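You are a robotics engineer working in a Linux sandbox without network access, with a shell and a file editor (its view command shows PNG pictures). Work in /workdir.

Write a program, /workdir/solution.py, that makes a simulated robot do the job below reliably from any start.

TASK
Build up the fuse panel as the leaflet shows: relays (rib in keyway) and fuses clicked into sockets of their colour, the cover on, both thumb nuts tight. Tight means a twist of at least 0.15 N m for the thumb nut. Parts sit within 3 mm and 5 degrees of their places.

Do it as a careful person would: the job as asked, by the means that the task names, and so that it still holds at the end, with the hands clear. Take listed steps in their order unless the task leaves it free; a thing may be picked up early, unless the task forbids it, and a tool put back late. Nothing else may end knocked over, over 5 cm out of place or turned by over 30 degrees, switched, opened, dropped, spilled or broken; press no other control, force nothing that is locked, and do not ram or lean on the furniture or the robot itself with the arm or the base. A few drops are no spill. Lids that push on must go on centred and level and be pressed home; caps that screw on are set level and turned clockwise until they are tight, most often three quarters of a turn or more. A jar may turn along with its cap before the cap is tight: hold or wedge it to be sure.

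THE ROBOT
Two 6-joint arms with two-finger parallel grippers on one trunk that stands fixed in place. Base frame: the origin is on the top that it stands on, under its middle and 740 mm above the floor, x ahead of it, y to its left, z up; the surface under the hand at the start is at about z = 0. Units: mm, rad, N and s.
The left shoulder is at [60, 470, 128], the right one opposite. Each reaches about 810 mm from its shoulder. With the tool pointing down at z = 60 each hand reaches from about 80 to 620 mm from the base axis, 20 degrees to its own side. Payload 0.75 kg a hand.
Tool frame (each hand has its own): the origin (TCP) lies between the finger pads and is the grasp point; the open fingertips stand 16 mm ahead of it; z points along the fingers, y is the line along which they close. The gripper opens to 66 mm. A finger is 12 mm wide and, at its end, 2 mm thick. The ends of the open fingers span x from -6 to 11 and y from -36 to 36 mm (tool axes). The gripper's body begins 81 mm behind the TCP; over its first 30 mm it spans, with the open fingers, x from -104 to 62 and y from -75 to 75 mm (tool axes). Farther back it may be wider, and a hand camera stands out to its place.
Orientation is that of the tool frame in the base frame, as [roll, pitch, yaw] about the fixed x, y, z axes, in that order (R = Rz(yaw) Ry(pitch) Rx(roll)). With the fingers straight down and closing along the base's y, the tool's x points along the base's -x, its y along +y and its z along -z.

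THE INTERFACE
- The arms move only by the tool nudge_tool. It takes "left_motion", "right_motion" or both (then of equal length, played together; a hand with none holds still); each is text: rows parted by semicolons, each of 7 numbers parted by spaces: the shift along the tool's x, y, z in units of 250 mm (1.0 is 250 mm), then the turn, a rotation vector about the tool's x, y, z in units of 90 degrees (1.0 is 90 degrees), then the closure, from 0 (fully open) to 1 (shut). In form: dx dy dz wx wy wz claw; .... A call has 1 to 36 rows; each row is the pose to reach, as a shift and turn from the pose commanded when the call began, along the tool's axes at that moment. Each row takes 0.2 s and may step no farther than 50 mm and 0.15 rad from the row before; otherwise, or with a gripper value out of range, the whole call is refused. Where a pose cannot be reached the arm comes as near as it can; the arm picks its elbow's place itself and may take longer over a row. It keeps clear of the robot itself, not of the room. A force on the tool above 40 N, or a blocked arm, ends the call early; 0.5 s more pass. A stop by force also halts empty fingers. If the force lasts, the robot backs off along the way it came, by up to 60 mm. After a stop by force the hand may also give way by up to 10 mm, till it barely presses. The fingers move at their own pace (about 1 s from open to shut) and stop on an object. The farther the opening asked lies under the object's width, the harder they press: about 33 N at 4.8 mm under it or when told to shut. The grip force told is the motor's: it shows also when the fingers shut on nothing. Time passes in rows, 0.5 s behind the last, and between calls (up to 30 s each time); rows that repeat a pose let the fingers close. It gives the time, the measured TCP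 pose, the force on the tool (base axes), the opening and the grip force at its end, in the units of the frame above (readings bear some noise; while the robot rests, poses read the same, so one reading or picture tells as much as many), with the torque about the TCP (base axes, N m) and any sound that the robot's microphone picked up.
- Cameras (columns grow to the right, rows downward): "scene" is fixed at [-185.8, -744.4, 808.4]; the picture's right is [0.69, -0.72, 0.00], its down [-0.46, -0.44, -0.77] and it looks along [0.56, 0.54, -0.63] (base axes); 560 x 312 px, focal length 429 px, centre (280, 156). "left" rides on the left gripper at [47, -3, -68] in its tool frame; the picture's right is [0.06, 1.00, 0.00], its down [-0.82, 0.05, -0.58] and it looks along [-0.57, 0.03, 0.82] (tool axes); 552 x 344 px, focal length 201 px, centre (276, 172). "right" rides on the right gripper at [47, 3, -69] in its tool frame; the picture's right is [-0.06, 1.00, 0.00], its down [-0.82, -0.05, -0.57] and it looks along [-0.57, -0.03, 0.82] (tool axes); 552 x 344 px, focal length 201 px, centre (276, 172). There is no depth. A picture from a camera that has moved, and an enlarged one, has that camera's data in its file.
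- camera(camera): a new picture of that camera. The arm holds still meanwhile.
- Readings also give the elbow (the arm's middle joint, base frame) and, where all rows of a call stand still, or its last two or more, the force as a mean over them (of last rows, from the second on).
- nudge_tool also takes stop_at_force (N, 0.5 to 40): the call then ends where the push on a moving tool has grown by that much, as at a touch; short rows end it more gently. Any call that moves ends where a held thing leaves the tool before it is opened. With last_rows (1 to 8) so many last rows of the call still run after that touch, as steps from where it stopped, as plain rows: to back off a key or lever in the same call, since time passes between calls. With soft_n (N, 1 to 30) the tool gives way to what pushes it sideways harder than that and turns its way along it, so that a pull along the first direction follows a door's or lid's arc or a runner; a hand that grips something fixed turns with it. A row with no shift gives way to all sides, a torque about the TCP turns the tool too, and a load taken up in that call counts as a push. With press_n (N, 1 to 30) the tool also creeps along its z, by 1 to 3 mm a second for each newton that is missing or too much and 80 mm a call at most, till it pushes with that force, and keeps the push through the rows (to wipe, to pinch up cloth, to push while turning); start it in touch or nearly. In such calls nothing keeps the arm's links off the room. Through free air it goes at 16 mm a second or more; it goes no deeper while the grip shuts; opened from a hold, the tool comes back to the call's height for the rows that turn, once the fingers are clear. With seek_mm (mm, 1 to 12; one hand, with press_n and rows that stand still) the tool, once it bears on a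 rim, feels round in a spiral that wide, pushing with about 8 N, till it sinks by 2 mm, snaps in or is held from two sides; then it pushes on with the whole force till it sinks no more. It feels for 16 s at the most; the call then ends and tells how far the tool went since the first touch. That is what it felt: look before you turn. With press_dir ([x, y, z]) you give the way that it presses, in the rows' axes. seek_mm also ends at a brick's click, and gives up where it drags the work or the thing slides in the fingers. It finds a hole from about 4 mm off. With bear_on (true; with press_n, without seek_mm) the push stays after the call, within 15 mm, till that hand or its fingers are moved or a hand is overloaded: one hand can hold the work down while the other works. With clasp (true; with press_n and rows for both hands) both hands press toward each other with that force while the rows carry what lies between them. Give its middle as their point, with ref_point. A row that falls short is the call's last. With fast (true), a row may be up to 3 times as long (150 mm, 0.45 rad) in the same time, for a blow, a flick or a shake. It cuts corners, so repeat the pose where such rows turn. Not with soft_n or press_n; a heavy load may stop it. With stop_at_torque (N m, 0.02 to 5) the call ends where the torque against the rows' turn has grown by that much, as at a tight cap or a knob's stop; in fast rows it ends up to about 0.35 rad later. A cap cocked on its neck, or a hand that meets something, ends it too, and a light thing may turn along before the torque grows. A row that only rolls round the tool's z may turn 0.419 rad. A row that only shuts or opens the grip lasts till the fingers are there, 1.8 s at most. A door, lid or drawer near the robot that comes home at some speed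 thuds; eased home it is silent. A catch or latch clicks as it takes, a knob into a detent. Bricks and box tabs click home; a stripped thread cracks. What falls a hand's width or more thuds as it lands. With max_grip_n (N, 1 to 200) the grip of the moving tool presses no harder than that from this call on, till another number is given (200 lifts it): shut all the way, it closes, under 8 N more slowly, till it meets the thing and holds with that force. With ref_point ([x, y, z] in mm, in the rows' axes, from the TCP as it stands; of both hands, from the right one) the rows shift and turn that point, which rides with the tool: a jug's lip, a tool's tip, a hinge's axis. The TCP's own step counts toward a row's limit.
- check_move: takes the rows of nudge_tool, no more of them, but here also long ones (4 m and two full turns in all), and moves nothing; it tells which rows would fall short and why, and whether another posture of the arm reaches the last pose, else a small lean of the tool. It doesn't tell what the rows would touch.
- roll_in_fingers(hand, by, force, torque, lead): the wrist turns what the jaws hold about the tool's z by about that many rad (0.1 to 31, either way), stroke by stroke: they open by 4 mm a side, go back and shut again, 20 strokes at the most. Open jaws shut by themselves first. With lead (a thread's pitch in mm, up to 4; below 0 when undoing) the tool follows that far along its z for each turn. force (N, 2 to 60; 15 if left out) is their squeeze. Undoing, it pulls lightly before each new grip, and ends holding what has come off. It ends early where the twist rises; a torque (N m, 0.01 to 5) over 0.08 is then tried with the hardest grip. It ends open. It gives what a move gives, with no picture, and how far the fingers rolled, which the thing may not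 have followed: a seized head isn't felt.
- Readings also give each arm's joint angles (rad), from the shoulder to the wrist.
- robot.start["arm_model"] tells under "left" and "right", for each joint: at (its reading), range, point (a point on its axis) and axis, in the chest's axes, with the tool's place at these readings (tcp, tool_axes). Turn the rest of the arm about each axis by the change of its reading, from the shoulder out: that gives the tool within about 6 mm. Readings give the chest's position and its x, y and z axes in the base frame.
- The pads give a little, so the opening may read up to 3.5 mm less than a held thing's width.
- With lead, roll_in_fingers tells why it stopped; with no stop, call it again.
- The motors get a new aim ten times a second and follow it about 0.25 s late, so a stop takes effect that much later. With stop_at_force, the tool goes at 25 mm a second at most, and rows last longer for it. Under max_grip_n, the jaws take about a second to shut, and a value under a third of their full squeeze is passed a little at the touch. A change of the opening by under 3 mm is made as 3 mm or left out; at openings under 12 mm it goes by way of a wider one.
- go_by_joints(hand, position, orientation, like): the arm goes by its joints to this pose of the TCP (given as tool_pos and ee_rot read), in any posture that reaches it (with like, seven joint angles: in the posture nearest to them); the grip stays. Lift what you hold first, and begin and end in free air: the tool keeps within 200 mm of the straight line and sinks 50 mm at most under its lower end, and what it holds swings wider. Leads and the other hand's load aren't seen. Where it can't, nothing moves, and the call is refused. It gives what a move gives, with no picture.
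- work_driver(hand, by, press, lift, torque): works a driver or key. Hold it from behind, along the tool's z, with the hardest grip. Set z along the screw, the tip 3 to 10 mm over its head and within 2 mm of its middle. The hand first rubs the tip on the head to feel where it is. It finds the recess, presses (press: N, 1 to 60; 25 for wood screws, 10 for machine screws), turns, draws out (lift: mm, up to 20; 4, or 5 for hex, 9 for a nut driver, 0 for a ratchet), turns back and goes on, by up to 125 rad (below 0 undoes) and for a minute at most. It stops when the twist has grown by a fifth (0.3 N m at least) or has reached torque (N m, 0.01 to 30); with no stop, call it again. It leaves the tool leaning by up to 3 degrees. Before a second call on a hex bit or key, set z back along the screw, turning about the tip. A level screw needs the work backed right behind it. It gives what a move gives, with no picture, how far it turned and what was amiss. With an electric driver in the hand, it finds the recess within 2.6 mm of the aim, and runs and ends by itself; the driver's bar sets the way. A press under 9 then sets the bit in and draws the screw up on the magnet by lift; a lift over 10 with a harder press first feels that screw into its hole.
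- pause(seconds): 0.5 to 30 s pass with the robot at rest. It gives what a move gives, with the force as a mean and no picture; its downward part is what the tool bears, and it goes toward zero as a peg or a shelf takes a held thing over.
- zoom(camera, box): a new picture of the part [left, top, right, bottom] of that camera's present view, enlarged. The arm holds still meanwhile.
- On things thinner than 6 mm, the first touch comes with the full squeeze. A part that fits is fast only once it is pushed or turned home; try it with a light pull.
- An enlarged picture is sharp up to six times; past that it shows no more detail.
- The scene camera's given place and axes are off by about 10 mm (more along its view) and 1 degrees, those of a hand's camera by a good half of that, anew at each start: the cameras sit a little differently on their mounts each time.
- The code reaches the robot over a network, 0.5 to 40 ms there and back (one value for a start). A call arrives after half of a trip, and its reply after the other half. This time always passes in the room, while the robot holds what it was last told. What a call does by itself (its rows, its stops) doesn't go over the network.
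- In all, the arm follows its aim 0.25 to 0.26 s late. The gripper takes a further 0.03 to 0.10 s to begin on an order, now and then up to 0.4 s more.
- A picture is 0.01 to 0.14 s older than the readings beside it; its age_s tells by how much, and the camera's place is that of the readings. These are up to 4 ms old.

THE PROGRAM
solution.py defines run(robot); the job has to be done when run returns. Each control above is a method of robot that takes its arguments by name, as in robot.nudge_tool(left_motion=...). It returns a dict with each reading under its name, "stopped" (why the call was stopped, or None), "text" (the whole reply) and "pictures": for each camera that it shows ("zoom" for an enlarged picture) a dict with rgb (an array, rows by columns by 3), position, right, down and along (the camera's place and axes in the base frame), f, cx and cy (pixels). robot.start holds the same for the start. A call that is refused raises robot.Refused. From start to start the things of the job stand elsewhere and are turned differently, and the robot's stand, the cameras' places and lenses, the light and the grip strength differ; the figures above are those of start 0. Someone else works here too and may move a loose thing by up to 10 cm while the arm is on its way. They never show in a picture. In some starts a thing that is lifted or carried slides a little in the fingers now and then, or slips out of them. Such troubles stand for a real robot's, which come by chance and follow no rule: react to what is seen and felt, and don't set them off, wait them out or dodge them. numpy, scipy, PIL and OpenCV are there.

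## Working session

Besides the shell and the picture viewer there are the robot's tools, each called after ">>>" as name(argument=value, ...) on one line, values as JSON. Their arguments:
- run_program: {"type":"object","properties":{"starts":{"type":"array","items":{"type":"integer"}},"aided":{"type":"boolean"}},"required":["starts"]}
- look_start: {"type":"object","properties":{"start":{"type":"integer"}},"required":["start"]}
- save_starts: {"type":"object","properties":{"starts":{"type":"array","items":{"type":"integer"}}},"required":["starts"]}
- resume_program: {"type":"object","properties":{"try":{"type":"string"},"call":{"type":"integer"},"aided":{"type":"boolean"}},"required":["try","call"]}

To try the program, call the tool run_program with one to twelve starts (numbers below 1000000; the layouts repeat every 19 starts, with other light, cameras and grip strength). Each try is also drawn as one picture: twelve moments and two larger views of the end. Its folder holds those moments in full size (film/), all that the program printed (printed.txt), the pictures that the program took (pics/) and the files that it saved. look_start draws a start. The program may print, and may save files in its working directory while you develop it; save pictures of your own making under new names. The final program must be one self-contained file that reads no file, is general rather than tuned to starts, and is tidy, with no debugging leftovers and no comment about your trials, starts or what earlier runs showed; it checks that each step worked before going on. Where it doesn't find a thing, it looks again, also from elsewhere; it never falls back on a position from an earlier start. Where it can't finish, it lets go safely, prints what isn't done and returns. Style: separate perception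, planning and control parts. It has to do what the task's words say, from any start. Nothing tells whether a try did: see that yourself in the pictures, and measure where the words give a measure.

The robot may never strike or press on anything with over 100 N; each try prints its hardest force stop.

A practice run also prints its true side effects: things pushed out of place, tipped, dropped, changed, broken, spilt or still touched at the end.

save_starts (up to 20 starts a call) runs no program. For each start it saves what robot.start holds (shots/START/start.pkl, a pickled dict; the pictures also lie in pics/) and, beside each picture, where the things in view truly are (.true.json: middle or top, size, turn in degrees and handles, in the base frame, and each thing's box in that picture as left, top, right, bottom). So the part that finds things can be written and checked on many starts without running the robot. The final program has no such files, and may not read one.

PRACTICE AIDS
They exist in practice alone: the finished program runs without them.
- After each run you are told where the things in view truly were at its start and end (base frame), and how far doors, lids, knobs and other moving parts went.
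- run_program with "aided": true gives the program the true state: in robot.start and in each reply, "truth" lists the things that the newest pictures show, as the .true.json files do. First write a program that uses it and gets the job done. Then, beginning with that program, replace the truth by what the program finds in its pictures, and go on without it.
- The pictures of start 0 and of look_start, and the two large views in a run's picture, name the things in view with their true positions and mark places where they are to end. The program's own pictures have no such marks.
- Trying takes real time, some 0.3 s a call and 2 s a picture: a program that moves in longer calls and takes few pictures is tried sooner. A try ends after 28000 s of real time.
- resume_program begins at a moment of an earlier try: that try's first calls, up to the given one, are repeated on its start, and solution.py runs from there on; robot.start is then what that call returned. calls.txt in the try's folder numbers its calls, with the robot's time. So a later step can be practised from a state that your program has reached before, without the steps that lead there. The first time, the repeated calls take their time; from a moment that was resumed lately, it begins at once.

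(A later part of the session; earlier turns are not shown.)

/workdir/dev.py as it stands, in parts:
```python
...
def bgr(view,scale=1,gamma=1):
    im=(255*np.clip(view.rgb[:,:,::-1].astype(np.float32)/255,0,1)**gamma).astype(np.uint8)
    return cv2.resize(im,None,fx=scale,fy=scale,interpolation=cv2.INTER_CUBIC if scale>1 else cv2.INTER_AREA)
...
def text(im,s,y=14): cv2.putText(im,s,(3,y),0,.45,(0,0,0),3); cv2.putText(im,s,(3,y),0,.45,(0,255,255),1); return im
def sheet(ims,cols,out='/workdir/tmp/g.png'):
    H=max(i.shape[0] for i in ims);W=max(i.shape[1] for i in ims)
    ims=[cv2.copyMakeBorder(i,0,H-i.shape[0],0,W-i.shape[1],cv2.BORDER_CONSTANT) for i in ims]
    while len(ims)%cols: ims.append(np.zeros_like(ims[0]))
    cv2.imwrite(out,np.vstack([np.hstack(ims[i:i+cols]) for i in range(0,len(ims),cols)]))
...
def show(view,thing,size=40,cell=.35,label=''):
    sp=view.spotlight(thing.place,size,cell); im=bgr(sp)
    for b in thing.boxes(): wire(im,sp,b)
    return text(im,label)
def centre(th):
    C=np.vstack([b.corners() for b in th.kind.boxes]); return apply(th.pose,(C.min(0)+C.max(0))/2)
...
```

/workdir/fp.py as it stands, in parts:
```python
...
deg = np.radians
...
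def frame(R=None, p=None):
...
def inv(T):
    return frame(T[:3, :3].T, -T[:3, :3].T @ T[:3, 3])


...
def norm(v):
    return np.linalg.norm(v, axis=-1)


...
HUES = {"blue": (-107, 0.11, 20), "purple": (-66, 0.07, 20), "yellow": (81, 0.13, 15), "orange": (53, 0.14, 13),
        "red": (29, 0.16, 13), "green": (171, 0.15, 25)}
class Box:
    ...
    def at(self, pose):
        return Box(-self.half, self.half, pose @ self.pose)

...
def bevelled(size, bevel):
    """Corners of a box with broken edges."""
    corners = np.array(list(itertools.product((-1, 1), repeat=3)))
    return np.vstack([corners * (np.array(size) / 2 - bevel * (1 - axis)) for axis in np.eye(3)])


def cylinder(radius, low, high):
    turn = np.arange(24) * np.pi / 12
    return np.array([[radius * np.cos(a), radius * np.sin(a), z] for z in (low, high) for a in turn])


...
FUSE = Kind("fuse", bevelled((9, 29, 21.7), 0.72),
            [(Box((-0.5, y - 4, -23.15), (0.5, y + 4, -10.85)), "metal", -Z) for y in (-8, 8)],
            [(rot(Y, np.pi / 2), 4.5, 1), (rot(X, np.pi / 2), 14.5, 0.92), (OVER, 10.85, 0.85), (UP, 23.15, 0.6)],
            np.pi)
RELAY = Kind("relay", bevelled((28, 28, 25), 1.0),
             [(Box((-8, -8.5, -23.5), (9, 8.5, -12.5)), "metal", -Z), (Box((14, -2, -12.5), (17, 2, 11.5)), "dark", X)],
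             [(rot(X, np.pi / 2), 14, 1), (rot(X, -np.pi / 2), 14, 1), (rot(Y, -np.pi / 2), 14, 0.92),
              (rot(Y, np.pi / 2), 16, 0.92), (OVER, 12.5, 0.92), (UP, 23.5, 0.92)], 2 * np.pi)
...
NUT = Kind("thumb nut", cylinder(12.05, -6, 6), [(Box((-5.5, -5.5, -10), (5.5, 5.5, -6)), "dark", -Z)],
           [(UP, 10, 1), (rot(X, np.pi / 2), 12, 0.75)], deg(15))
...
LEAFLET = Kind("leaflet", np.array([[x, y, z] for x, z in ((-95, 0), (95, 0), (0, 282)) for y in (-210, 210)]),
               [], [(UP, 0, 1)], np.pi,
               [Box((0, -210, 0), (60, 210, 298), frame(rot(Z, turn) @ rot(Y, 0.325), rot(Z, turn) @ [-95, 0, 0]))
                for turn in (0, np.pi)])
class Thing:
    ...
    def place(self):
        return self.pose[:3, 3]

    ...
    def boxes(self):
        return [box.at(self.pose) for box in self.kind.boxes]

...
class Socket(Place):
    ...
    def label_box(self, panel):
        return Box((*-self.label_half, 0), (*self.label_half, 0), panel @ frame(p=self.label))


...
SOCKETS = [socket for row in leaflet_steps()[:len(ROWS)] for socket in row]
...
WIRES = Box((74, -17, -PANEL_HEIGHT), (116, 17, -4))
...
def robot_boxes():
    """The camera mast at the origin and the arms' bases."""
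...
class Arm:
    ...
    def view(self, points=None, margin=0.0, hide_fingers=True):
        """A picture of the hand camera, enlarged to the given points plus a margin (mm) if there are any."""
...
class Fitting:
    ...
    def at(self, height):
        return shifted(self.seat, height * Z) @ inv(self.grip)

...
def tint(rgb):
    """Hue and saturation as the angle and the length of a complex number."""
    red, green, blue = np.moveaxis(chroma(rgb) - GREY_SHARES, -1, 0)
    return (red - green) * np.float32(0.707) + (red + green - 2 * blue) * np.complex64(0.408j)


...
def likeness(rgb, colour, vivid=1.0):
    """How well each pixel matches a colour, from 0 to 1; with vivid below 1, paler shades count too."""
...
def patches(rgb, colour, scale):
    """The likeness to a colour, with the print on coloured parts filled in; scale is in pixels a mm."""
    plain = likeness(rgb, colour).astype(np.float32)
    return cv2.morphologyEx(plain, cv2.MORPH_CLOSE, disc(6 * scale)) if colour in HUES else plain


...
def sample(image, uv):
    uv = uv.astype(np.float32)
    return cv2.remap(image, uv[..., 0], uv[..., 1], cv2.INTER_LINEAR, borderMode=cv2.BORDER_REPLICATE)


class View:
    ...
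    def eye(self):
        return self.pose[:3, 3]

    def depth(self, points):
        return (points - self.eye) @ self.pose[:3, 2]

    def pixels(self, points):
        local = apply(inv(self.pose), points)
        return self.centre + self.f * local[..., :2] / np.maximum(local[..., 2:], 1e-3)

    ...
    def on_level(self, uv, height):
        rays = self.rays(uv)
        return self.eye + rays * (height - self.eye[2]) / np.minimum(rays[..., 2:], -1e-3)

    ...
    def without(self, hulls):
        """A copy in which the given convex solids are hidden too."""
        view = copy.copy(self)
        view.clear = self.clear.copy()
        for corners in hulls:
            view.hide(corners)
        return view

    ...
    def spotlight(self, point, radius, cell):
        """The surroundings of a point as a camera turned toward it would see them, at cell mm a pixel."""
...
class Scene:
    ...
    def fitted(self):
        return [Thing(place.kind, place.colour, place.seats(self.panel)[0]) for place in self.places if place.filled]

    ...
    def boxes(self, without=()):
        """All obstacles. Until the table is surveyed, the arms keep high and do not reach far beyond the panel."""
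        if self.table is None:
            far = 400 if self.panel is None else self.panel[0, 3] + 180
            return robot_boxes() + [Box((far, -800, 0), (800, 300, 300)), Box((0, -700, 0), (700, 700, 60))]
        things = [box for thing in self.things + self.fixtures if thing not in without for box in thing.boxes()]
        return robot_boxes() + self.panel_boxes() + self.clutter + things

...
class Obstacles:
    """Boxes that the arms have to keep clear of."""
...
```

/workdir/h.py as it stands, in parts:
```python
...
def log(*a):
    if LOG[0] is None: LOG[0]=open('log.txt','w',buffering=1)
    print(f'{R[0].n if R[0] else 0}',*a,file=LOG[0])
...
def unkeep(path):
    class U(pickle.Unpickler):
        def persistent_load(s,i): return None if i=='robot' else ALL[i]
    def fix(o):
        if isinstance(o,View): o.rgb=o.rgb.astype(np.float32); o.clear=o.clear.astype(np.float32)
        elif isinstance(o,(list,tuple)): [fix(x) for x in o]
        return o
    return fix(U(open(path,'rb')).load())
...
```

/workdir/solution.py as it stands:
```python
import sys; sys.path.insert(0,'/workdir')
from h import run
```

```bash
cd /workdir; rm -rf runs/049*/pics; grep -h ODD runs/049*/log.txt | cut -c1-200 | head -50; cat > t40.py <<'E'
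from h import *
ims=[]
for f in sorted(glob.glob('runs/049_start*/odd*.pkl')):
    views,sc,point,(colour,kind,p),truth=unkeep(f)
    name={FUSE:colour+' blade fuse',RELAY:colour+' relay',NUT:'nut'}[kind]
    c=[np.array(t['centre']) for t in truth if name in t['name']]
    c=min(c,key=lambda c:norm(c-p)) if c else p
    for v in (views[0],views[2]): ims.append(text(bgr(v.spotlight(c,42,.42)),f'{f[14:17]} {f[-8:-4]} {colour[:2]}{kind.name[0]} {c[2]:.0f}'))
sheet(ims,10)
E
python3 t40.py
```

```text
516 ODD white relay [185. 167.  35.] [array([ -2.,  -5., 209.]), array([ 63.,  92., 179.]), array([-54.,  95., 180.]), array([-63., -93., 177.]), array([113.,  -9., 176.])]
558 ODD white relay [234. 303.  35.] [array([ -1.,   4., 208.]), array([  51., -102.,  177.]), array([-100.,  -49.,  178.]), array([101.,  48., 178.]), array([  9., 111., 178.])]
601 ODD orange fuse [  80. -112.   35.] [array([ -0.,  -5., 203.]), array([ -8., 108., 172.]), array([109.,   9., 170.]), array([-89., -60., 173.]), array([ 62., -90., 172.])]
645 ODD blue relay [142.  40.  35.] [array([  2.,   3., 206.]), array([-55., -96., 179.]), array([-93.,  63., 177.]), array([113.,  -7., 177.]), array([ 64.,  94., 177.])]
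686 ODD yellow fuse [ 260. -167.   35.] [array([ -5.,   1., 203.]), array([ 48., 100., 173.]), array([ 99., -47., 172.]), array([-48., -99., 174.]), array([-98.,  48., 174.])]
732 ODD green fuse [ 202. -154.   35.] [array([  1.,   6., 204.]), array([-48., -99., 175.]), array([ 98., -47., 173.]), array([-98.,  48., 174.]), array([ 48.,  99., 174.])]
772 ODD dark thumb nut [ 231. -138.   35.] [array([  5.,   1., 205.]), array([-110.,   -7.,  173.]), array([   8., -108.,  174.]), array([ -8., 108., 174.]), array([ 98., -46., 173.])]
816 ODD blue relay [199.  95.  35.] [array([ -3.,   4., 209.]), array([113.,  -8., 176.]), array([-56., -95., 176.]), array([-91.,  62., 179.]), array([ 64.,  93., 178.])]
857 ODD yellow fuse [232. -79.  35.] [array([ -2.,   6., 204.]), array([-46., -98., 172.]), array([ 97., -47., 173.]), array([-98.,  48., 174.]), array([-72., -24., 189.])]
894 ODD orange fuse [ 277. -130.   35.] [array([  2.,   6., 202.]), array([-48., -98., 173.]), array([ 98., -48., 174.]), array([-98.,  48., 174.]), array([ -8., 109., 174.])]
937 ODD dark thumb nut [ 229. -128.   35.] [array([  2.,   5., 205.]), array([-48., -98., 174.]), array([ 98., -47., 174.]), array([-98.,  48., 174.]), array([ -8., 109., 174.])]
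494 ODD white relay [336. 300.  35.] [array([ -1.,  -0., 207.]), array([ 12., 111., 176.]), array([113.,   5., 175.]), array([-114.,   -5.,  175.]), array([ -12., -111.,  176.])]
539 ODD white relay [341. 260.  35.] [array([  3.,   2., 205.]), array([-52., -99., 176.]), array([-90.,  66., 175.]), array([ 92., -66., 176.]), array([ 12., 112., 173.])]
621 ODD dark thumb nut [ 236. -108.   35.] [array([  3.,  -1., 198.]), array([-108.,    0.,  168.]), array([-49., -94., 168.]), array([ 97.,  42., 170.]), array([ 57., -89., 167.])]
675 ODD green fuse [280. -45.  35.] [array([ -3.,  -2., 208.]), array([ 53., 101., 170.]), array([-91.,  65., 175.]), array([-92., -50., 179.]), array([ 72.,  23., 194.])]
723 ODD yellow fuse [ 217. -123.   35.] [array([ -4.,   6., 198.]), array([ 54., -93., 166.]), array([-109.,   -1.,  168.]), array([105.,   4., 170.]), array([-54., -93., 171.])]
764 ODD purple relay [245.  20.  35.] [array([  3.,   2., 208.]), array([-106.,  -45.,  175.]), array([-60.,  96., 172.]), array([103.,  45., 175.]), array([-21., -73., 195.])]
508 ODD white relay [373. 195.  35.] [array([  0.,  -4., 208.]), array([ -7., 113., 174.]), array([-110.,   -6.,  175.]), array([ 95.,  49., 179.]), array([-50., -98., 175.])]
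547 ODD white relay [302. 312.  35.] [array([  3.,  -1., 209.]), array([-62.,  92., 177.]), array([-94., -63., 175.]), array([ 95.,  63., 175.]), array([   6., -112.,  173.])]
584 ODD yellow fuse [278.  38.  35.] [array([  0.,  -6., 205.]), array([ -7., 113., 174.]), array([-110.,   -6.,  176.]), array([ 95.,  50., 179.]), array([-53., -95., 177.])]
626 ODD blue relay [ 166. -130.   35.] [array([ -5.,  -6., 206.]), array([-55.,  95., 174.]), array([110., -11., 173.]), array([  46., -100.,  172.]), array([-110.,   -0.,  172.])]
672 ODD blue fuse [240. -98.  35.] [array([ -8.,  -1., 205.]), array([109.,  10., 175.]), array([  46., -100.,  171.]), array([-47., 100., 174.]), array([-65., -90., 174.])]
715 ODD green fuse [300.   2.  35.] [array([  8.,   0., 206.]), array([-111.,   11.,  169.]), array([-53., -94., 171.]), array([ 64., -88., 170.]), array([-46.,  52., 194.])]
755 ODD dark thumb nut [274.   3.  35.] [array([ -4.,   6., 205.]), array([  46., -101.,  171.]), array([-90., -60., 173.]), array([-86.,  58., 178.]), array([ 68., -14., 194.])]
794 ODD blue relay [268. -84.  35.] [array([ -4.,   7., 202.]), array([  46., -101.,  173.]), array([109.,   1., 174.]), array([-91., -58., 176.]), array([-47., 101., 173.])]
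844 ODD green fuse [ 224. -178.   35.] [array([ -5.,  -5., 205.]), array([-55.,  94., 171.]), array([110., -11., 173.]), array([  46., -100.,  172.]), array([-109.,    0.,  173.])]
891 ODD dark thumb nut [308. -66.  35.] [array([  4.,  -6., 205.]), array([-47., 101., 173.]), array([-109.,   -1.,  171.]), array([-46., -98., 173.]), array([109.,  -0., 174.])]
511 ODD white relay [246. 115.  35.] [array([ -0.,  -1., 204.]), array([-105.,   -1.,  174.]), array([ 52.,  89., 174.]), array([  -2., -103.,  177.]), array([ 91., -50., 173.])]
552 ODD white relay [249. 282.  35.] [array([  2.,  -1., 203.]), array([-104.,   -0.,  177.]), array([ 52.,  89., 176.]), array([ 51., -92., 176.]), array([105.,  -0., 176.])]
636 ODD dark thumb nut [318.  11.  35.] [array([ -1.,  -3., 207.]), array([102., -44., 176.]), array([-112.,   -1.,  176.]), array([-55., -97., 173.]), array([ 23., -74., 193.])]
676 ODD dark thumb nut [308.  23.  35.] [array([ -2.,  -3., 208.]), array([103., -43., 176.]), array([-113.,   -0.,  172.]), array([-56., -97., 173.]), array([ 23., -73., 193.])]
721 ODD blue fuse [192. -77.  35.] [array([ -2.,  -2., 206.]), array([114.,  -0., 176.]), array([-102.,   43.,  173.]), array([-55., -97., 175.]), array([ 56., -96., 176.])]
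766 ODD orange fuse [ 268. -145.   35.] [array([  3.,   0., 207.]), array([-111.,    0.,  174.]), array([-13., 110., 176.]), array([  14., -110.,  175.]), array([112.,   1., 176.])]
811 ODD blue relay [248. -83.  35.] [array([  1.,   2., 208.]), array([-113.,    0.,  174.]), array([  15., -110.,  175.]), array([113.,   1., 175.]), array([-56.,  88., 181.])]
```

View /workdir/tmp/g.png

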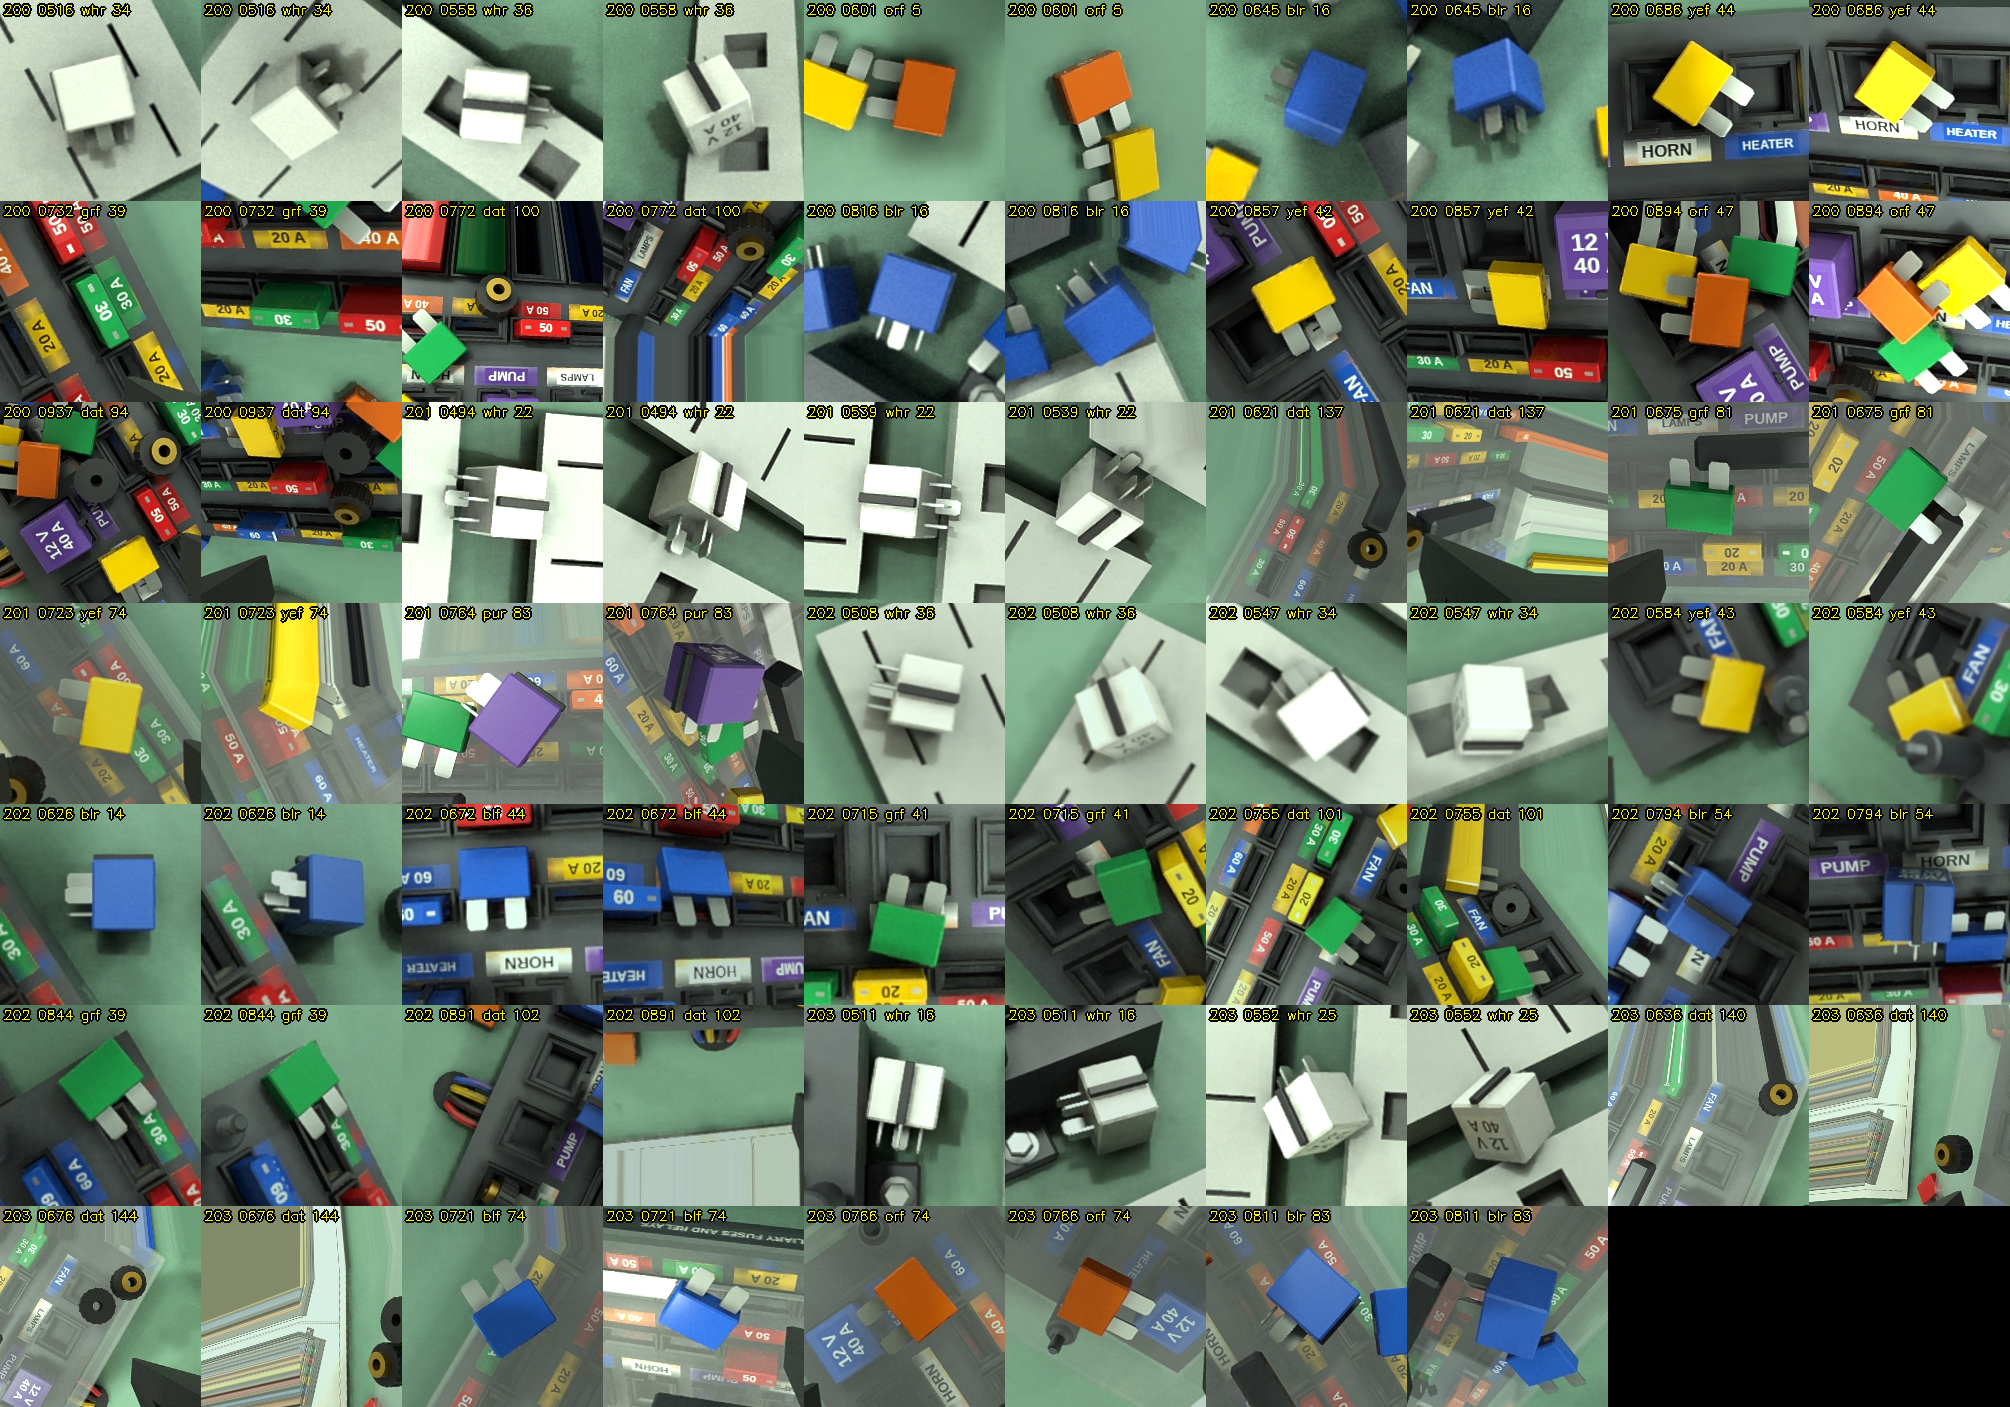

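```bash
cd /workdir; cat > t41.py <<'E'
from h import *
ims=[]
for f,h0 in (('203/odd0676',80),('203/odd0636',80),('200/odd0937',50),('201/odd0621',80),('202/odd0891',50)):
    views,sc,point,(colour,kind,p),truth=unkeep(f'runs/049_start{f}.pkl')
    print(f,{(t['name'],*t['centre'],t['tilt']) for t in truth if 'nut' in t['name']},{t['name'] for t in truth} if f.endswith('676') else '')
    for v in views[:4]: ims.append(text(cv2.resize(bgr(v,gamma=.7),(480,300),interpolation=cv2.INTER_AREA),f))
sheet(ims,4)
E
python3 t41.py
```

```text
203/odd0676 set() {'panel cover', 'red blade fuse', 'blue relay', 'yellow blade fuse', 'blue blade fuse', 'orange blade fuse', 'green blade fuse', 'purple relay', 'white relay'}
203/odd0636 set() 
200/odd0937 set() 
201/odd0621 set() 
202/odd0891 set() 
```

View /workdir/tmp/g.png

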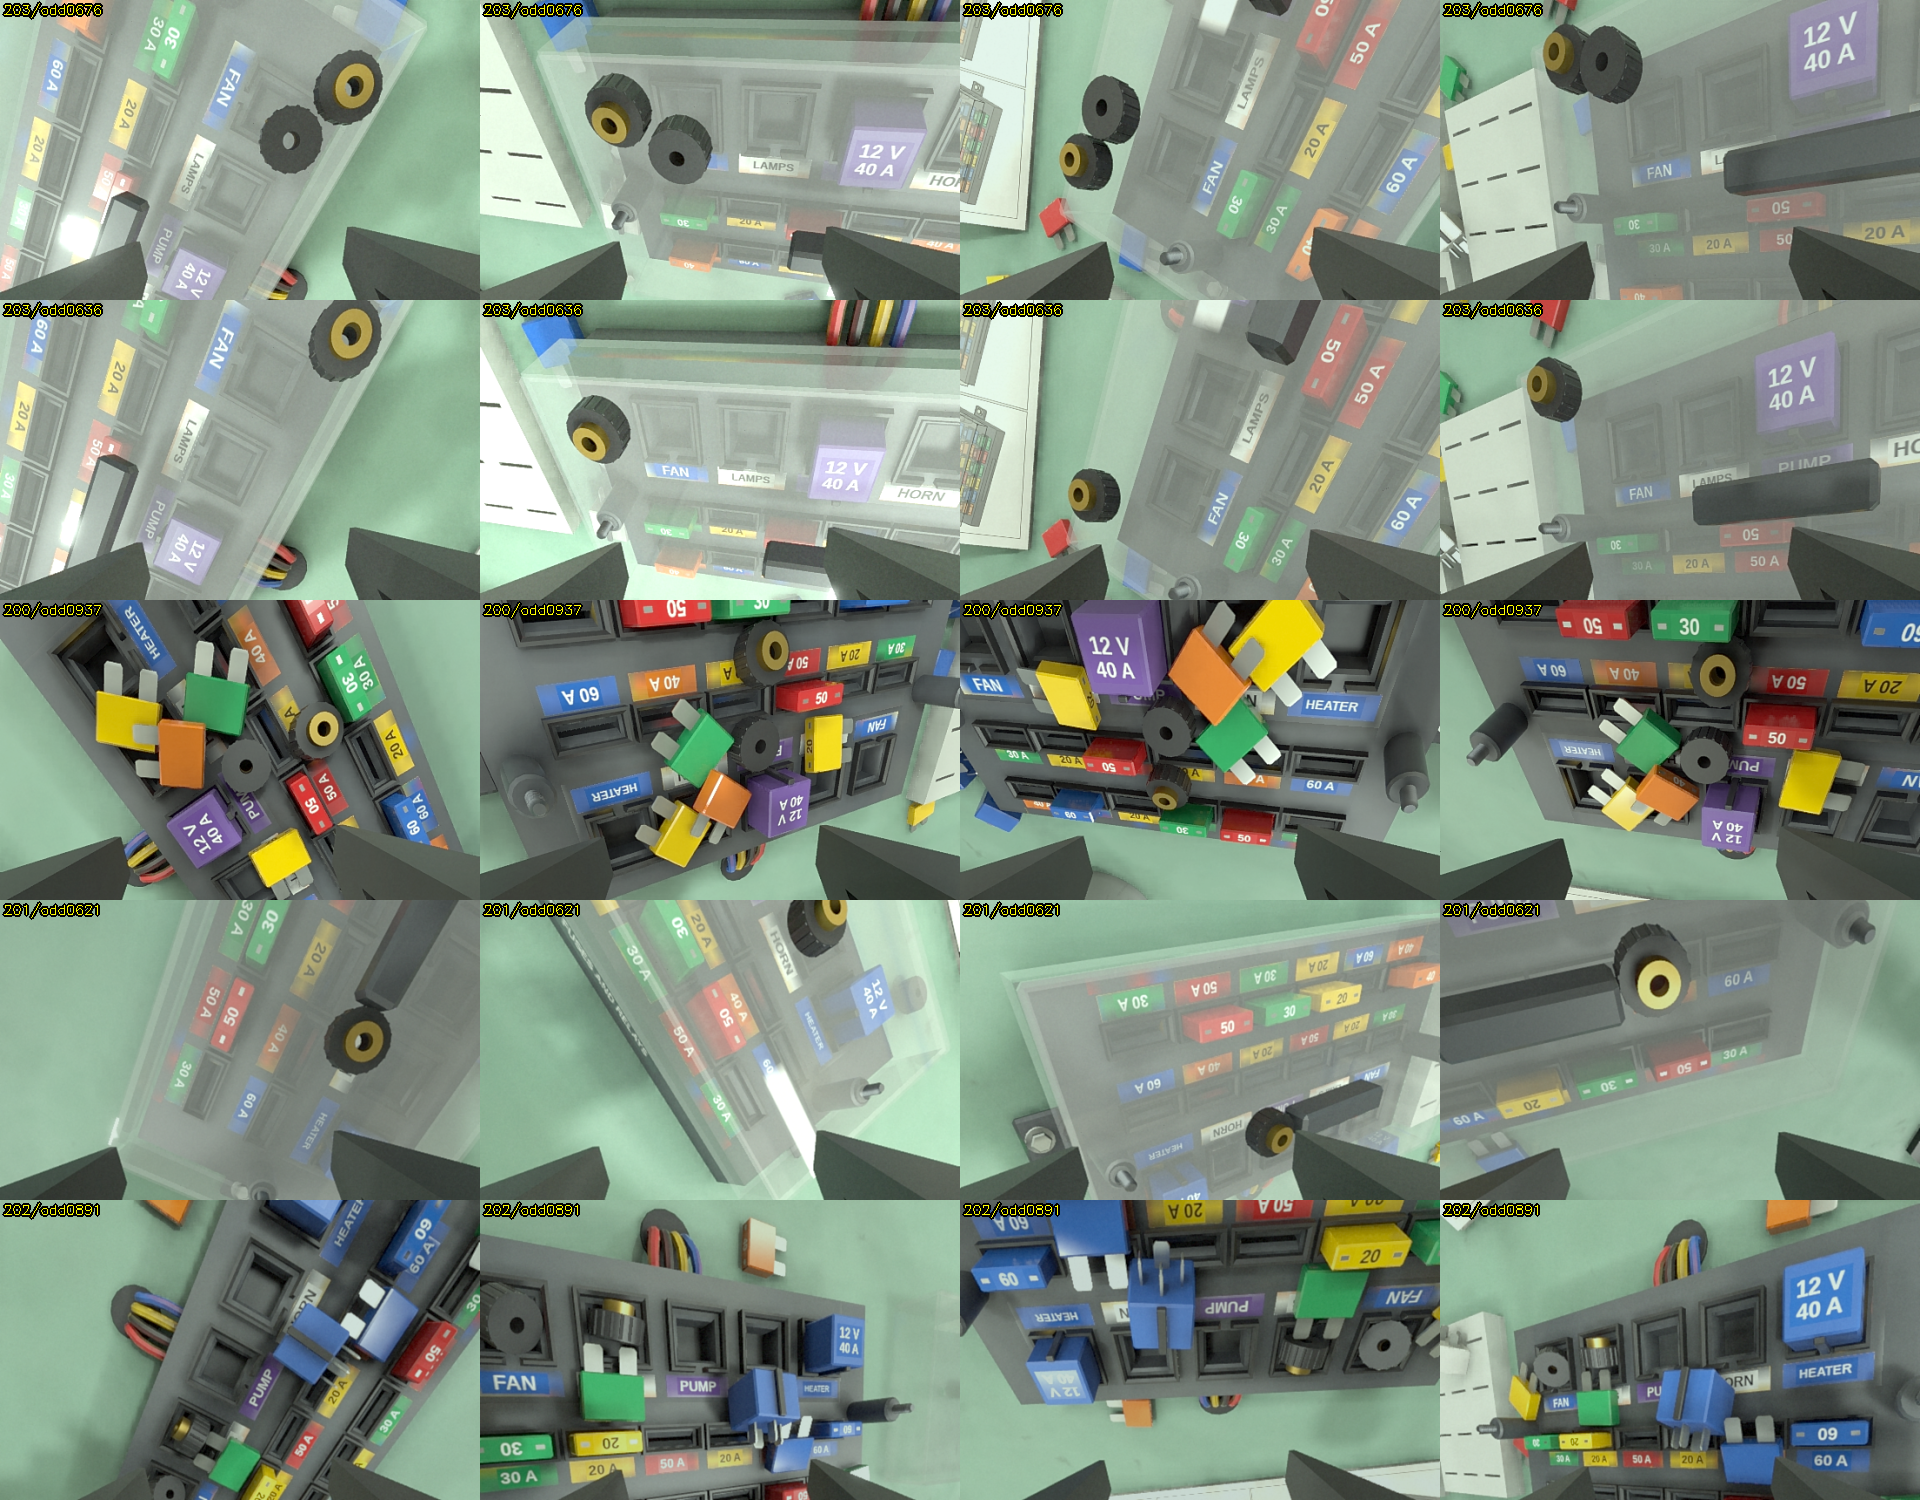

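```bash
cd /workdir
cat > t42.py <<'E'
from h import *
for f,hh in (('203/odd0676',0),('200/odd0937',0),('201/odd0621',0)):
    views,sc,point,(colour,kind,p),truth=unkeep(f'runs/049_start{f}.pkl')
    uvs={'203/odd0676':[(0,(355,72)),(1,(127,112)),(2,(112,147)),(3,(118,37))],'200/odd0937':[(0,(322,116)),(1,(295,38)),(3,(277,61))],'201/odd0621':[(0,(362,127)),(3,(218,70))]}[f]
    for k,uv in uvs:
        v=views[k]; u=(np.array(uv)*552/480).astype(int); c=v.rgb[u[1]-1:u[1]+2,u[0]-1:u[0]+2].mean((0,1)); t=tint(c); print(f,c.round(),np.angle(t,deg=True).round(),abs(t).round(2))
views,sc,*_=unkeep('runs/049_start203/odd0676.pkl')
for h0 in (74,80,84):
    print(h0,[v.on_level(np.array(u)*552/480,h0).round(1) for v,u in zip(views,[(355,86),(129,125),(113,160),(117,52)])])
E
python3 t42.py
cat > srch.py <<'E'
from h import *
import fp
HUES['brass']=(72,0.09,16)
BLADES=[Box((x-a,y-b,-23.5),(x+a,y+b,-12.5)) for x,y,a,b in((0,8.4,3.15,.4),(0,-8.4,3.15,.4),(-8.4,0,.4,3.15),(6,0,3.15,.4))]
PIECES={FUSE:[(b.corners(),'metal') for b,_,_ in FUSE.trimmings],
        RELAY:[(b.corners(),'metal') for b in BLADES]+[(RELAY.trimmings[1][0].corners(),'dark')],
        NUT:[(cylinder(6.5,-10,-6),'brass')]}
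def hull_edges(corners,step):
    rows=[]; hull=ConvexHull(corners)
    for one,others in enumerate(hull.neighbors):
        for other in others[others>one]:
            normals=hull.equations[[one,other],:3]
            a,b=corners[np.intersect1d(hull.simplices[one],hull.simplices[other])]
            count=round(norm(b-a)/step)*(normals[0]@normals[1]<0.9)
            rows+=[(a+(b-a)*(k+.5)/count,(b-a)/norm(b-a),*normals) for k in range(count)]
    return rows
@functools.cache
def edges_of(kind):
    body=kind.body if kind is NUT else bevelled(kind.size-.6,0)
    rows=hull_edges(body,3.)+[r for c,_ in PIECES[kind] for r in hull_edges(c,3.)]
    rows=[rows[k] for k in np.random.default_rng(0).permutation(len(rows))]
    return tuple(np.array(c,np.float32) for c in zip(*rows))
@functools.cache
def faces_of(kind):
    g=np.random.default_rng(0); rows=[]
    for corners,look,n in [(kind.body,0,60)]+[(c,1,16) for c,l in PIECES[kind] if l!='metal']:
        hull=ConvexHull(corners); tri=corners[hull.simplices]; area=norm(np.cross(tri[:,1]-tri[:,0],tri[:,2]-tri[:,0]))
        for k in np.searchsorted(np.cumsum(area)/area.sum(),(np.arange(n)+.5)/n):
            rows.append((g.dirichlet([2,2,2])@tri[k],hull.equations[k,:3],look))
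    rows=[rows[k] for k in g.permutation(len(rows))]
    return tuple(np.array(c,np.float32) for c in zip(*rows))
def edge_map(view):
    smooth=cv2.GaussianBlur(np.log(view.rgb+12),(0,0),1.0)
    t=((cv2.Sobel(smooth,-1,1,0)+1j*cv2.Sobel(smooth,-1,0,1))**2).mean(-1)/64
    m=abs(t); crest=m>=np.where(t.real>0,cv2.dilate(m,np.ones((1,3))),cv2.dilate(m,np.ones((3,1))))
    t=crest*t/(m+0.012**2)*view.clear
    return np.float32(np.dstack([t.real,t.imag]))
TURNS=Rotation.create_group('O').as_matrix()
class Search:
    def __init__(s,views,colour,kind):
        s.views,s.kind=views,kind; s.sharp=[edge_map(v) for v in views]
        s.looks=[np.float32(np.dstack([patches(v.rgb,colour,2)*v.clear,likeness(v.rgb,'brass' if kind is NUT else 'dark')*v.clear,v.clear])) for v in views]
        for l in s.looks: l[[0,-1]]=0; l[:,[0,-1]]=0
        s.g=np.random.default_rng(0)
    def blur(s,mm,point):
        s.edges=[]
        for v,e,l in zip(s.views,s.sharp,s.looks):
            sg=mm*v.f/v.depth(point); e=cv2.GaussianBlur(e,(0,0),sg)*2.5*sg
            s.edges.append(np.float32(np.dstack([e/np.maximum(norm(e),1)[...,None]*l[...,2:],l[...,2]])))
    def hidden(s,points,toward):
        half=np.float32(s.kind.size/2-.8); ends=np.array([(side*half-points)/(toward+1e-6) for side in(-1,1)])
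        en,le=ends.min(0).max(-1),ends.max(0).min(-1)
        return (en<le)&(le>0.02)&(abs(points)>half+1).any(-1)
    def rate(s,poses,every=1,detail=False):
        if len(poses)>4000: return np.concatenate([s.rate(poses[k:k+4000],every) for k in range(0,len(poses),4000)])
        P,Tn,n1,n2=(c[::every] for c in edges_of(s.kind)); F,n,look=(c[::every] for c in faces_of(s.kind))
        sums=np.zeros((3,3,len(poses)))
        for v,E,L in zip(s.views,s.edges,s.looks):
            M=np.float32(inv(v.pose)@poses); Rt=M[:,:3,:3].transpose(0,2,1); o=M[:,None,:3,3]; eye=-(o@M[:,:3,:3])
            c=P@Rt+o; sl=c[...,:2]/c[...,2:]; t=Tn@Rt; d=t[...,:2]-sl*t[...,2:]; L2=d[...,0]**2+d[...,1]**2+1e-6
            seen=((eye[:,0]@n1.T>(P*n1).sum(1))|(eye[:,0]@n2.T>(P*n2).sum(1)))
            if every==1: seen&=~s.hidden(P,eye-P)
            e=sample(E,sl*v.f+v.centre); w=seen*np.sqrt(L2)
            val=-(e[...,0]*(d[...,0]**2-d[...,1]**2)+e[...,1]*2*d[...,0]*d[...,1])/L2
            sums[0]+=[(w*val).sum(1),(w*e[...,2]).sum(1),w.sum(1)]
            c=F@Rt+o; l=sample(L,c[...,:2]/c[...,2:]*v.f+v.centre)
            w=np.maximum(eye[:,0]@n.T-(F*n).sum(1),0)/norm(eye)
            if every==1: w*=~s.hidden(F,eye-F)
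            for k in(0,1): ww=w*(look==k); sums[1+k]+=[(ww*l[...,k]).sum(1),(ww*l[...,2]).sum(1),ww.sum(1)]
        sh=sums[:2,0]/np.maximum(sums[:2,1],.6*sums[:2,2]+1e-6)
        acc=(sums[2,0]-.5*sums[2,1])/np.maximum(sums[1,1],.6*sums[1,2]+1e-6)
        return (*sh,acc) if detail else sh[0]+.6*sh[1]+.8*acc
    def jitter(s,poses,n,mm,rad):
        out=np.repeat(poses[:,None],n,1); k=out.shape[:2]
        out[:,1:,:3,3]+=s.g.normal(0,1,(k[0],n-1,3))*mm
        out[:,1:,:3,:3]=Rotation.from_rotvec(s.g.normal(0,1,(k[0]*(n-1),3))*rad).as_matrix().reshape(k[0],n-1,3,3)@out[:,1:,:3,:3]
        return out
    def best(s,fam,keep,every):
        r=s.rate(fam.reshape(-1,4,4),every).reshape(fam.shape[:2]); k=np.argsort(-r.max(1))[:keep]
        return fam[k,r.argmax(1)[k]]
    def anywhere(s,places):
        s.blur(2.,places.mean(0))
        l=sum(sample(L,v.pixels(places.reshape(-1,100,3))).reshape(-1,3) for v,L in zip(s.views,s.looks))
        places=places[(l[:,0]>.65*l[:,2])&(l[:,2]>.5*len(s.views))]; s.n=len(places)
        if len(places)<10: return None
        N=int(np.clip(len(places)*25,5000,120000)); poses=np.tile(np.eye(4),(N,1,1,1))
        poses[:,0,:3,3]=s.g.choice(places,N); poses[:,0,:3,:3]=Rotation.random(N,random_state=s.g).as_matrix()
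        poses=s.best(poses,1500,4)
        for blur,rounds,keep,mm,dg,every in((2,2,500,2.5,7,4),(1.5,2,100,1.5,5,2),(1.2,2,12,1,3,2)):
            s.blur(blur,places.mean(0))
            for _ in range(rounds): poses=s.best(s.jitter(poses,16,mm,deg(dg)),keep,every)
        poses=(poses[:,None]@np.array([frame(R) for R in TURNS])).reshape(-1,4,4)
        for blur,rounds,keep,mm,dg,every in((1.2,2,80,1,3,1),(1,3,20,.7,2,1),(.8,4,4,.35,1,1)):
            s.blur(blur,places.mean(0))
            for _ in range(rounds): poses=s.best(s.jitter(poses,16,mm,deg(dg)),keep,every)
        return poses[0]
def distances(ob,points):
    out=[]
    for part in np.array_split(points,len(points)//20000+1):
        near=((ob.centres+ob.extents>part.min(0)-30)&(ob.centres-ob.extents<part.max(0)+30)).all(1)
        b=abs((np.float32(part)-ob.centres[near,None])@ob.turns[near])-ob.halves[near,None]
        out.append((norm(np.maximum(b,0))+np.minimum(b.max(2),0)).min(0,initial=30))
    return np.concatenate(out)
def look_for(sc,views,point,colour,kind):
    hulls=[b.corners(4) for b in robot_boxes()+[WIRES.at(sc.panel)]]+[s.label_box(sc.panel).corners(1) for s in SOCKETS if s.colour==colour]
    hulls+=[t.hulls(1)[0] for t in sc.fitted()+sc.things if t.colour==colour]+[t.hulls(6)[0] for t in sc.fixtures if t.kind is LEAFLET]
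    views=[v.without(hulls) for v in views]
    places=np.random.default_rng(0).uniform([-75,-75,2],[75,75,95],(100000,3))+[*point[:2],0]
    d=np.minimum(distances(Obstacles(sc.boxes()),places),places[:,2]); places=places[(d>kind.size.min()/2-6)&(d<24)]
    S=Search(views,colour,kind); return S,S.anywhere(places[:len(places)//100*100])
E
cat > t43.py <<'E'
from srch import *
ims=[]
for f in sorted(glob.glob('runs/049_start*/odd*.pkl'))[int(sys.argv[1]):int(sys.argv[2])]:
    views,sc,point,(colour,kind,p),truth=unkeep(f); t=time.time()
    S,pose=look_for(sc,views,point,colour,kind)
    if pose is None: print(f[14:],colour,kind.name,'none',S.n); continue
    th=Thing(kind,colour,pose); d=np.ravel(S.rate(pose[None],1,True))
    tc=min((np.array(t['centre']) for t in truth if colour in t['name']),key=lambda c:norm(c-centre(th)),default=p)
    print(f[14:],colour,kind.name,S.n,d,th.place.round(),'err',(centre(th)-tc).round(),f'{time.time()-t:.1f}s')
    for v in (views[0],views[2]): ims.append(show(v,th,40,.4,f'{f[14:17]} {f[-8:-4]} {d[0]:.2f} {d[1]:.2f}'))
sheet(ims,10,f'tmp/g{sys.argv[1]}.png')
E
(OMP_NUM_THREADS=1 python3 t43.py 0 17 > tmp/o1 & OMP_NUM_THREADS=1 python3 t43.py 17 40 > tmp/o2; wait); cat tmp/o1 tmp/o2; python3 -c "
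import cv2,numpy as np
cv2.imwrite('tmp/g.png',np.vstack([cv2.imread('tmp/g0.png'),cv2.imread('tmp/g17.png')]))"
```

```text
203/odd0676 [159. 134.  47.] 73.0 0.23
203/odd0676 [137. 117.  44.] 74.0 0.22
203/odd0676 [141. 119.  43.] 73.0 0.22
203/odd0676 [106.  90.  32.] 73.0 0.22
200/odd0937 [194. 169.  67.] 75.0 0.21
200/odd0937 [122. 103.  38.] 73.0 0.22
200/odd0937 [101.  84.  30.] 72.0 0.23
201/odd0621 [92. 77. 26.] 73.0 0.23
201/odd0621 [194. 181.  81.] 79.0 0.18
74 [array([341. ,  58.2,  74. ]), array([332.6,  62.1,  74. ]), array([348.4,  58.1,  74. ]), array([345.1,  65. ,  74. ])]
80 [array([339.8,  56.9,  80. ]), array([336. ,  58.5,  80. ]), array([341.5,  56.5,  80. ]), array([341. ,  58.8,  80. ])]
84 [array([339. ,  55.9,  84. ]), array([338.3,  56.1,  84. ]), array([336.9,  55.4,  84. ]), array([338.2,  54.7,  84. ])]
200/odd0516.pkl white relay 7488 [0.41 0.9  0.03] [203. 166.  34.] err [ 2.  1. -0.] 5.8s
200/odd0558.pkl white relay 3877 [0.47 0.77 0.13] [244. 288.  35.] err [ 3. -1.  0.] 5.3s
200/odd0601.pkl orange fuse 485 [0.7  0.96 0.  ] [  76. -126.    4.] err [ 3.  1. -1.] 2.5s
200/odd0645.pkl blue relay 1005 [ 0.41  0.94 -0.05] [150.  58.  17.] err [4. 2. 1.] 4.0s
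200/odd0686.pkl yellow fuse 611 [0.63 0.91 0.  ] [ 273. -157.   44.] err [4. 1. 0.] 2.5s
200/odd0732.pkl green fuse 575 [0.61 0.94 0.  ] [ 232. -141.   42.] err [ 52. -27.   4.] 2.5s
200/odd0772.pkl dark thumb nut 13793 [0.57 0.93 0.08] [ 271. -211.   36.] err [ 59. -96. -65.] 3.8s
200/odd0816.pkl blue relay 2513 [ 0.47  0.95 -0.09] [142.  51.  17.] err [ 3. -0. -1.] 4.6s
200/odd0857.pkl yellow fuse 1105 [0.69 0.99 0.  ] [245. -63.  42.] err [ 3.  1. -0.] 2.7s
200/odd0894.pkl orange fuse 724 [0.61 0.96 0.  ] [ 258. -135.   47.] err [ 3.  1. -0.] 2.6s
200/odd0937.pkl dark thumb nut 12167 [0.54 0.95 0.08] [ 270. -212.   38.] err [  33. -104.  -57.] 3.7s
201/odd0494.pkl white relay 9629 [0.33 0.96 0.01] [258. 255.  27.] err [-87. -29.   2.] 6.2s
201/odd0539.pkl white relay 10953 [0.6  0.67 0.1 ] [340. 284.  17.] err [-0.  3. -1.] 6.4s
201/odd0621.pkl dark thumb nut 2337 [0.64 0.71 0.11] [281. -90.  74.] err [ 48.   2. -61.] 2.8s
201/odd0675.pkl green fuse 561 [0.67 0.92 0.  ] [254. -18.  78.] err [ 3.  3. -0.] 2.5s
201/odd0723.pkl yellow fuse 691 [0.6  0.95 0.  ] [229. -93.  73.] err [ 4.  3. -1.] 2.6s
201/odd0764.pkl purple relay 707 [0.56 0.91 0.04] [240.   7.  83.] err [ 3.  3. -0.] 3.8s
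202/odd0508.pkl white relay 5808 [0.49 0.82 0.13] [342. 187.  32.] err [-5. -3. -2.] 5.9s
202/odd0547.pkl white relay 6094 [0.37 0.89 0.04] [291. 318.  32.] err [-4. -3. -2.] 5.9s
202/odd0584.pkl yellow fuse 544 [0.61 0.94 0.  ] [291.  64.  40.] err [-5. -3. -1.] 2.5s
202/odd0626.pkl blue relay 752 [0.45 0.87 0.  ] [ 158. -135.   15.] err [-7. -2.  0.] 3.8s
202/odd0672.pkl blue fuse 972 [0.64 0.95 0.  ] [ 244. -109.   42.] err [-7. -2. -0.] 2.6s
202/odd0715.pkl green fuse 621 [0.6  0.91 0.  ] [279.  -5.  41.] err [-6. -2.  0.] 2.5s
202/odd0755.pkl dark thumb nut 12863 [ 0.67  0.97 -0.08] [312. -31.  30.] err [ 50. -35. -71.] 3.6s
202/odd0794.pkl blue relay 1135 [0.54 0.97 0.1 ] [274. -83.  50.] err [-6. -2. -1.] 3.9s
202/odd0844.pkl green fuse 503 [0.64 0.95 0.  ] [ 215. -175.   39.] err [-7. -3.  0.] 2.4s
202/odd0891.pkl dark thumb nut 10607 [ 0.73  1.   -0.09] [312. -30.  29.] err [-14.  36. -72.] 3.6s
203/odd0511.pkl white relay 4671 [0.59 0.71 0.12] [232. 104.  14.] err [ 1. -0. -1.] 5.9s
203/odd0552.pkl white relay 10018 [0.52 0.89 0.1 ] [278. 286.  25.] err [-1.  0. -1.] 6.2s
203/odd0636.pkl dark thumb nut 334 [0.67 0.65 0.13] [338.  55.  74.] err [ 33.  33. -63.] 2.3s
203/odd0676.pkl dark thumb nut 1035 [0.64 0.64 0.14] [339.  56.  74.] err [ 19.  29. -67.] 2.4s
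203/odd0721.pkl blue fuse 574 [0.63 0.99 0.  ] [210. -57.  73.] err [ 1.  1. -1.] 2.5s
203/odd0766.pkl orange fuse 589 [0.64 0.97 0.  ] [ 277. -139.   74.] err [0. 1. 0.] 2.5s
203/odd0811.pkl blue relay 968 [0.58 0.91 0.03] [238. -87.  83.] err [ 1.  1. -0.] 3.9s
```

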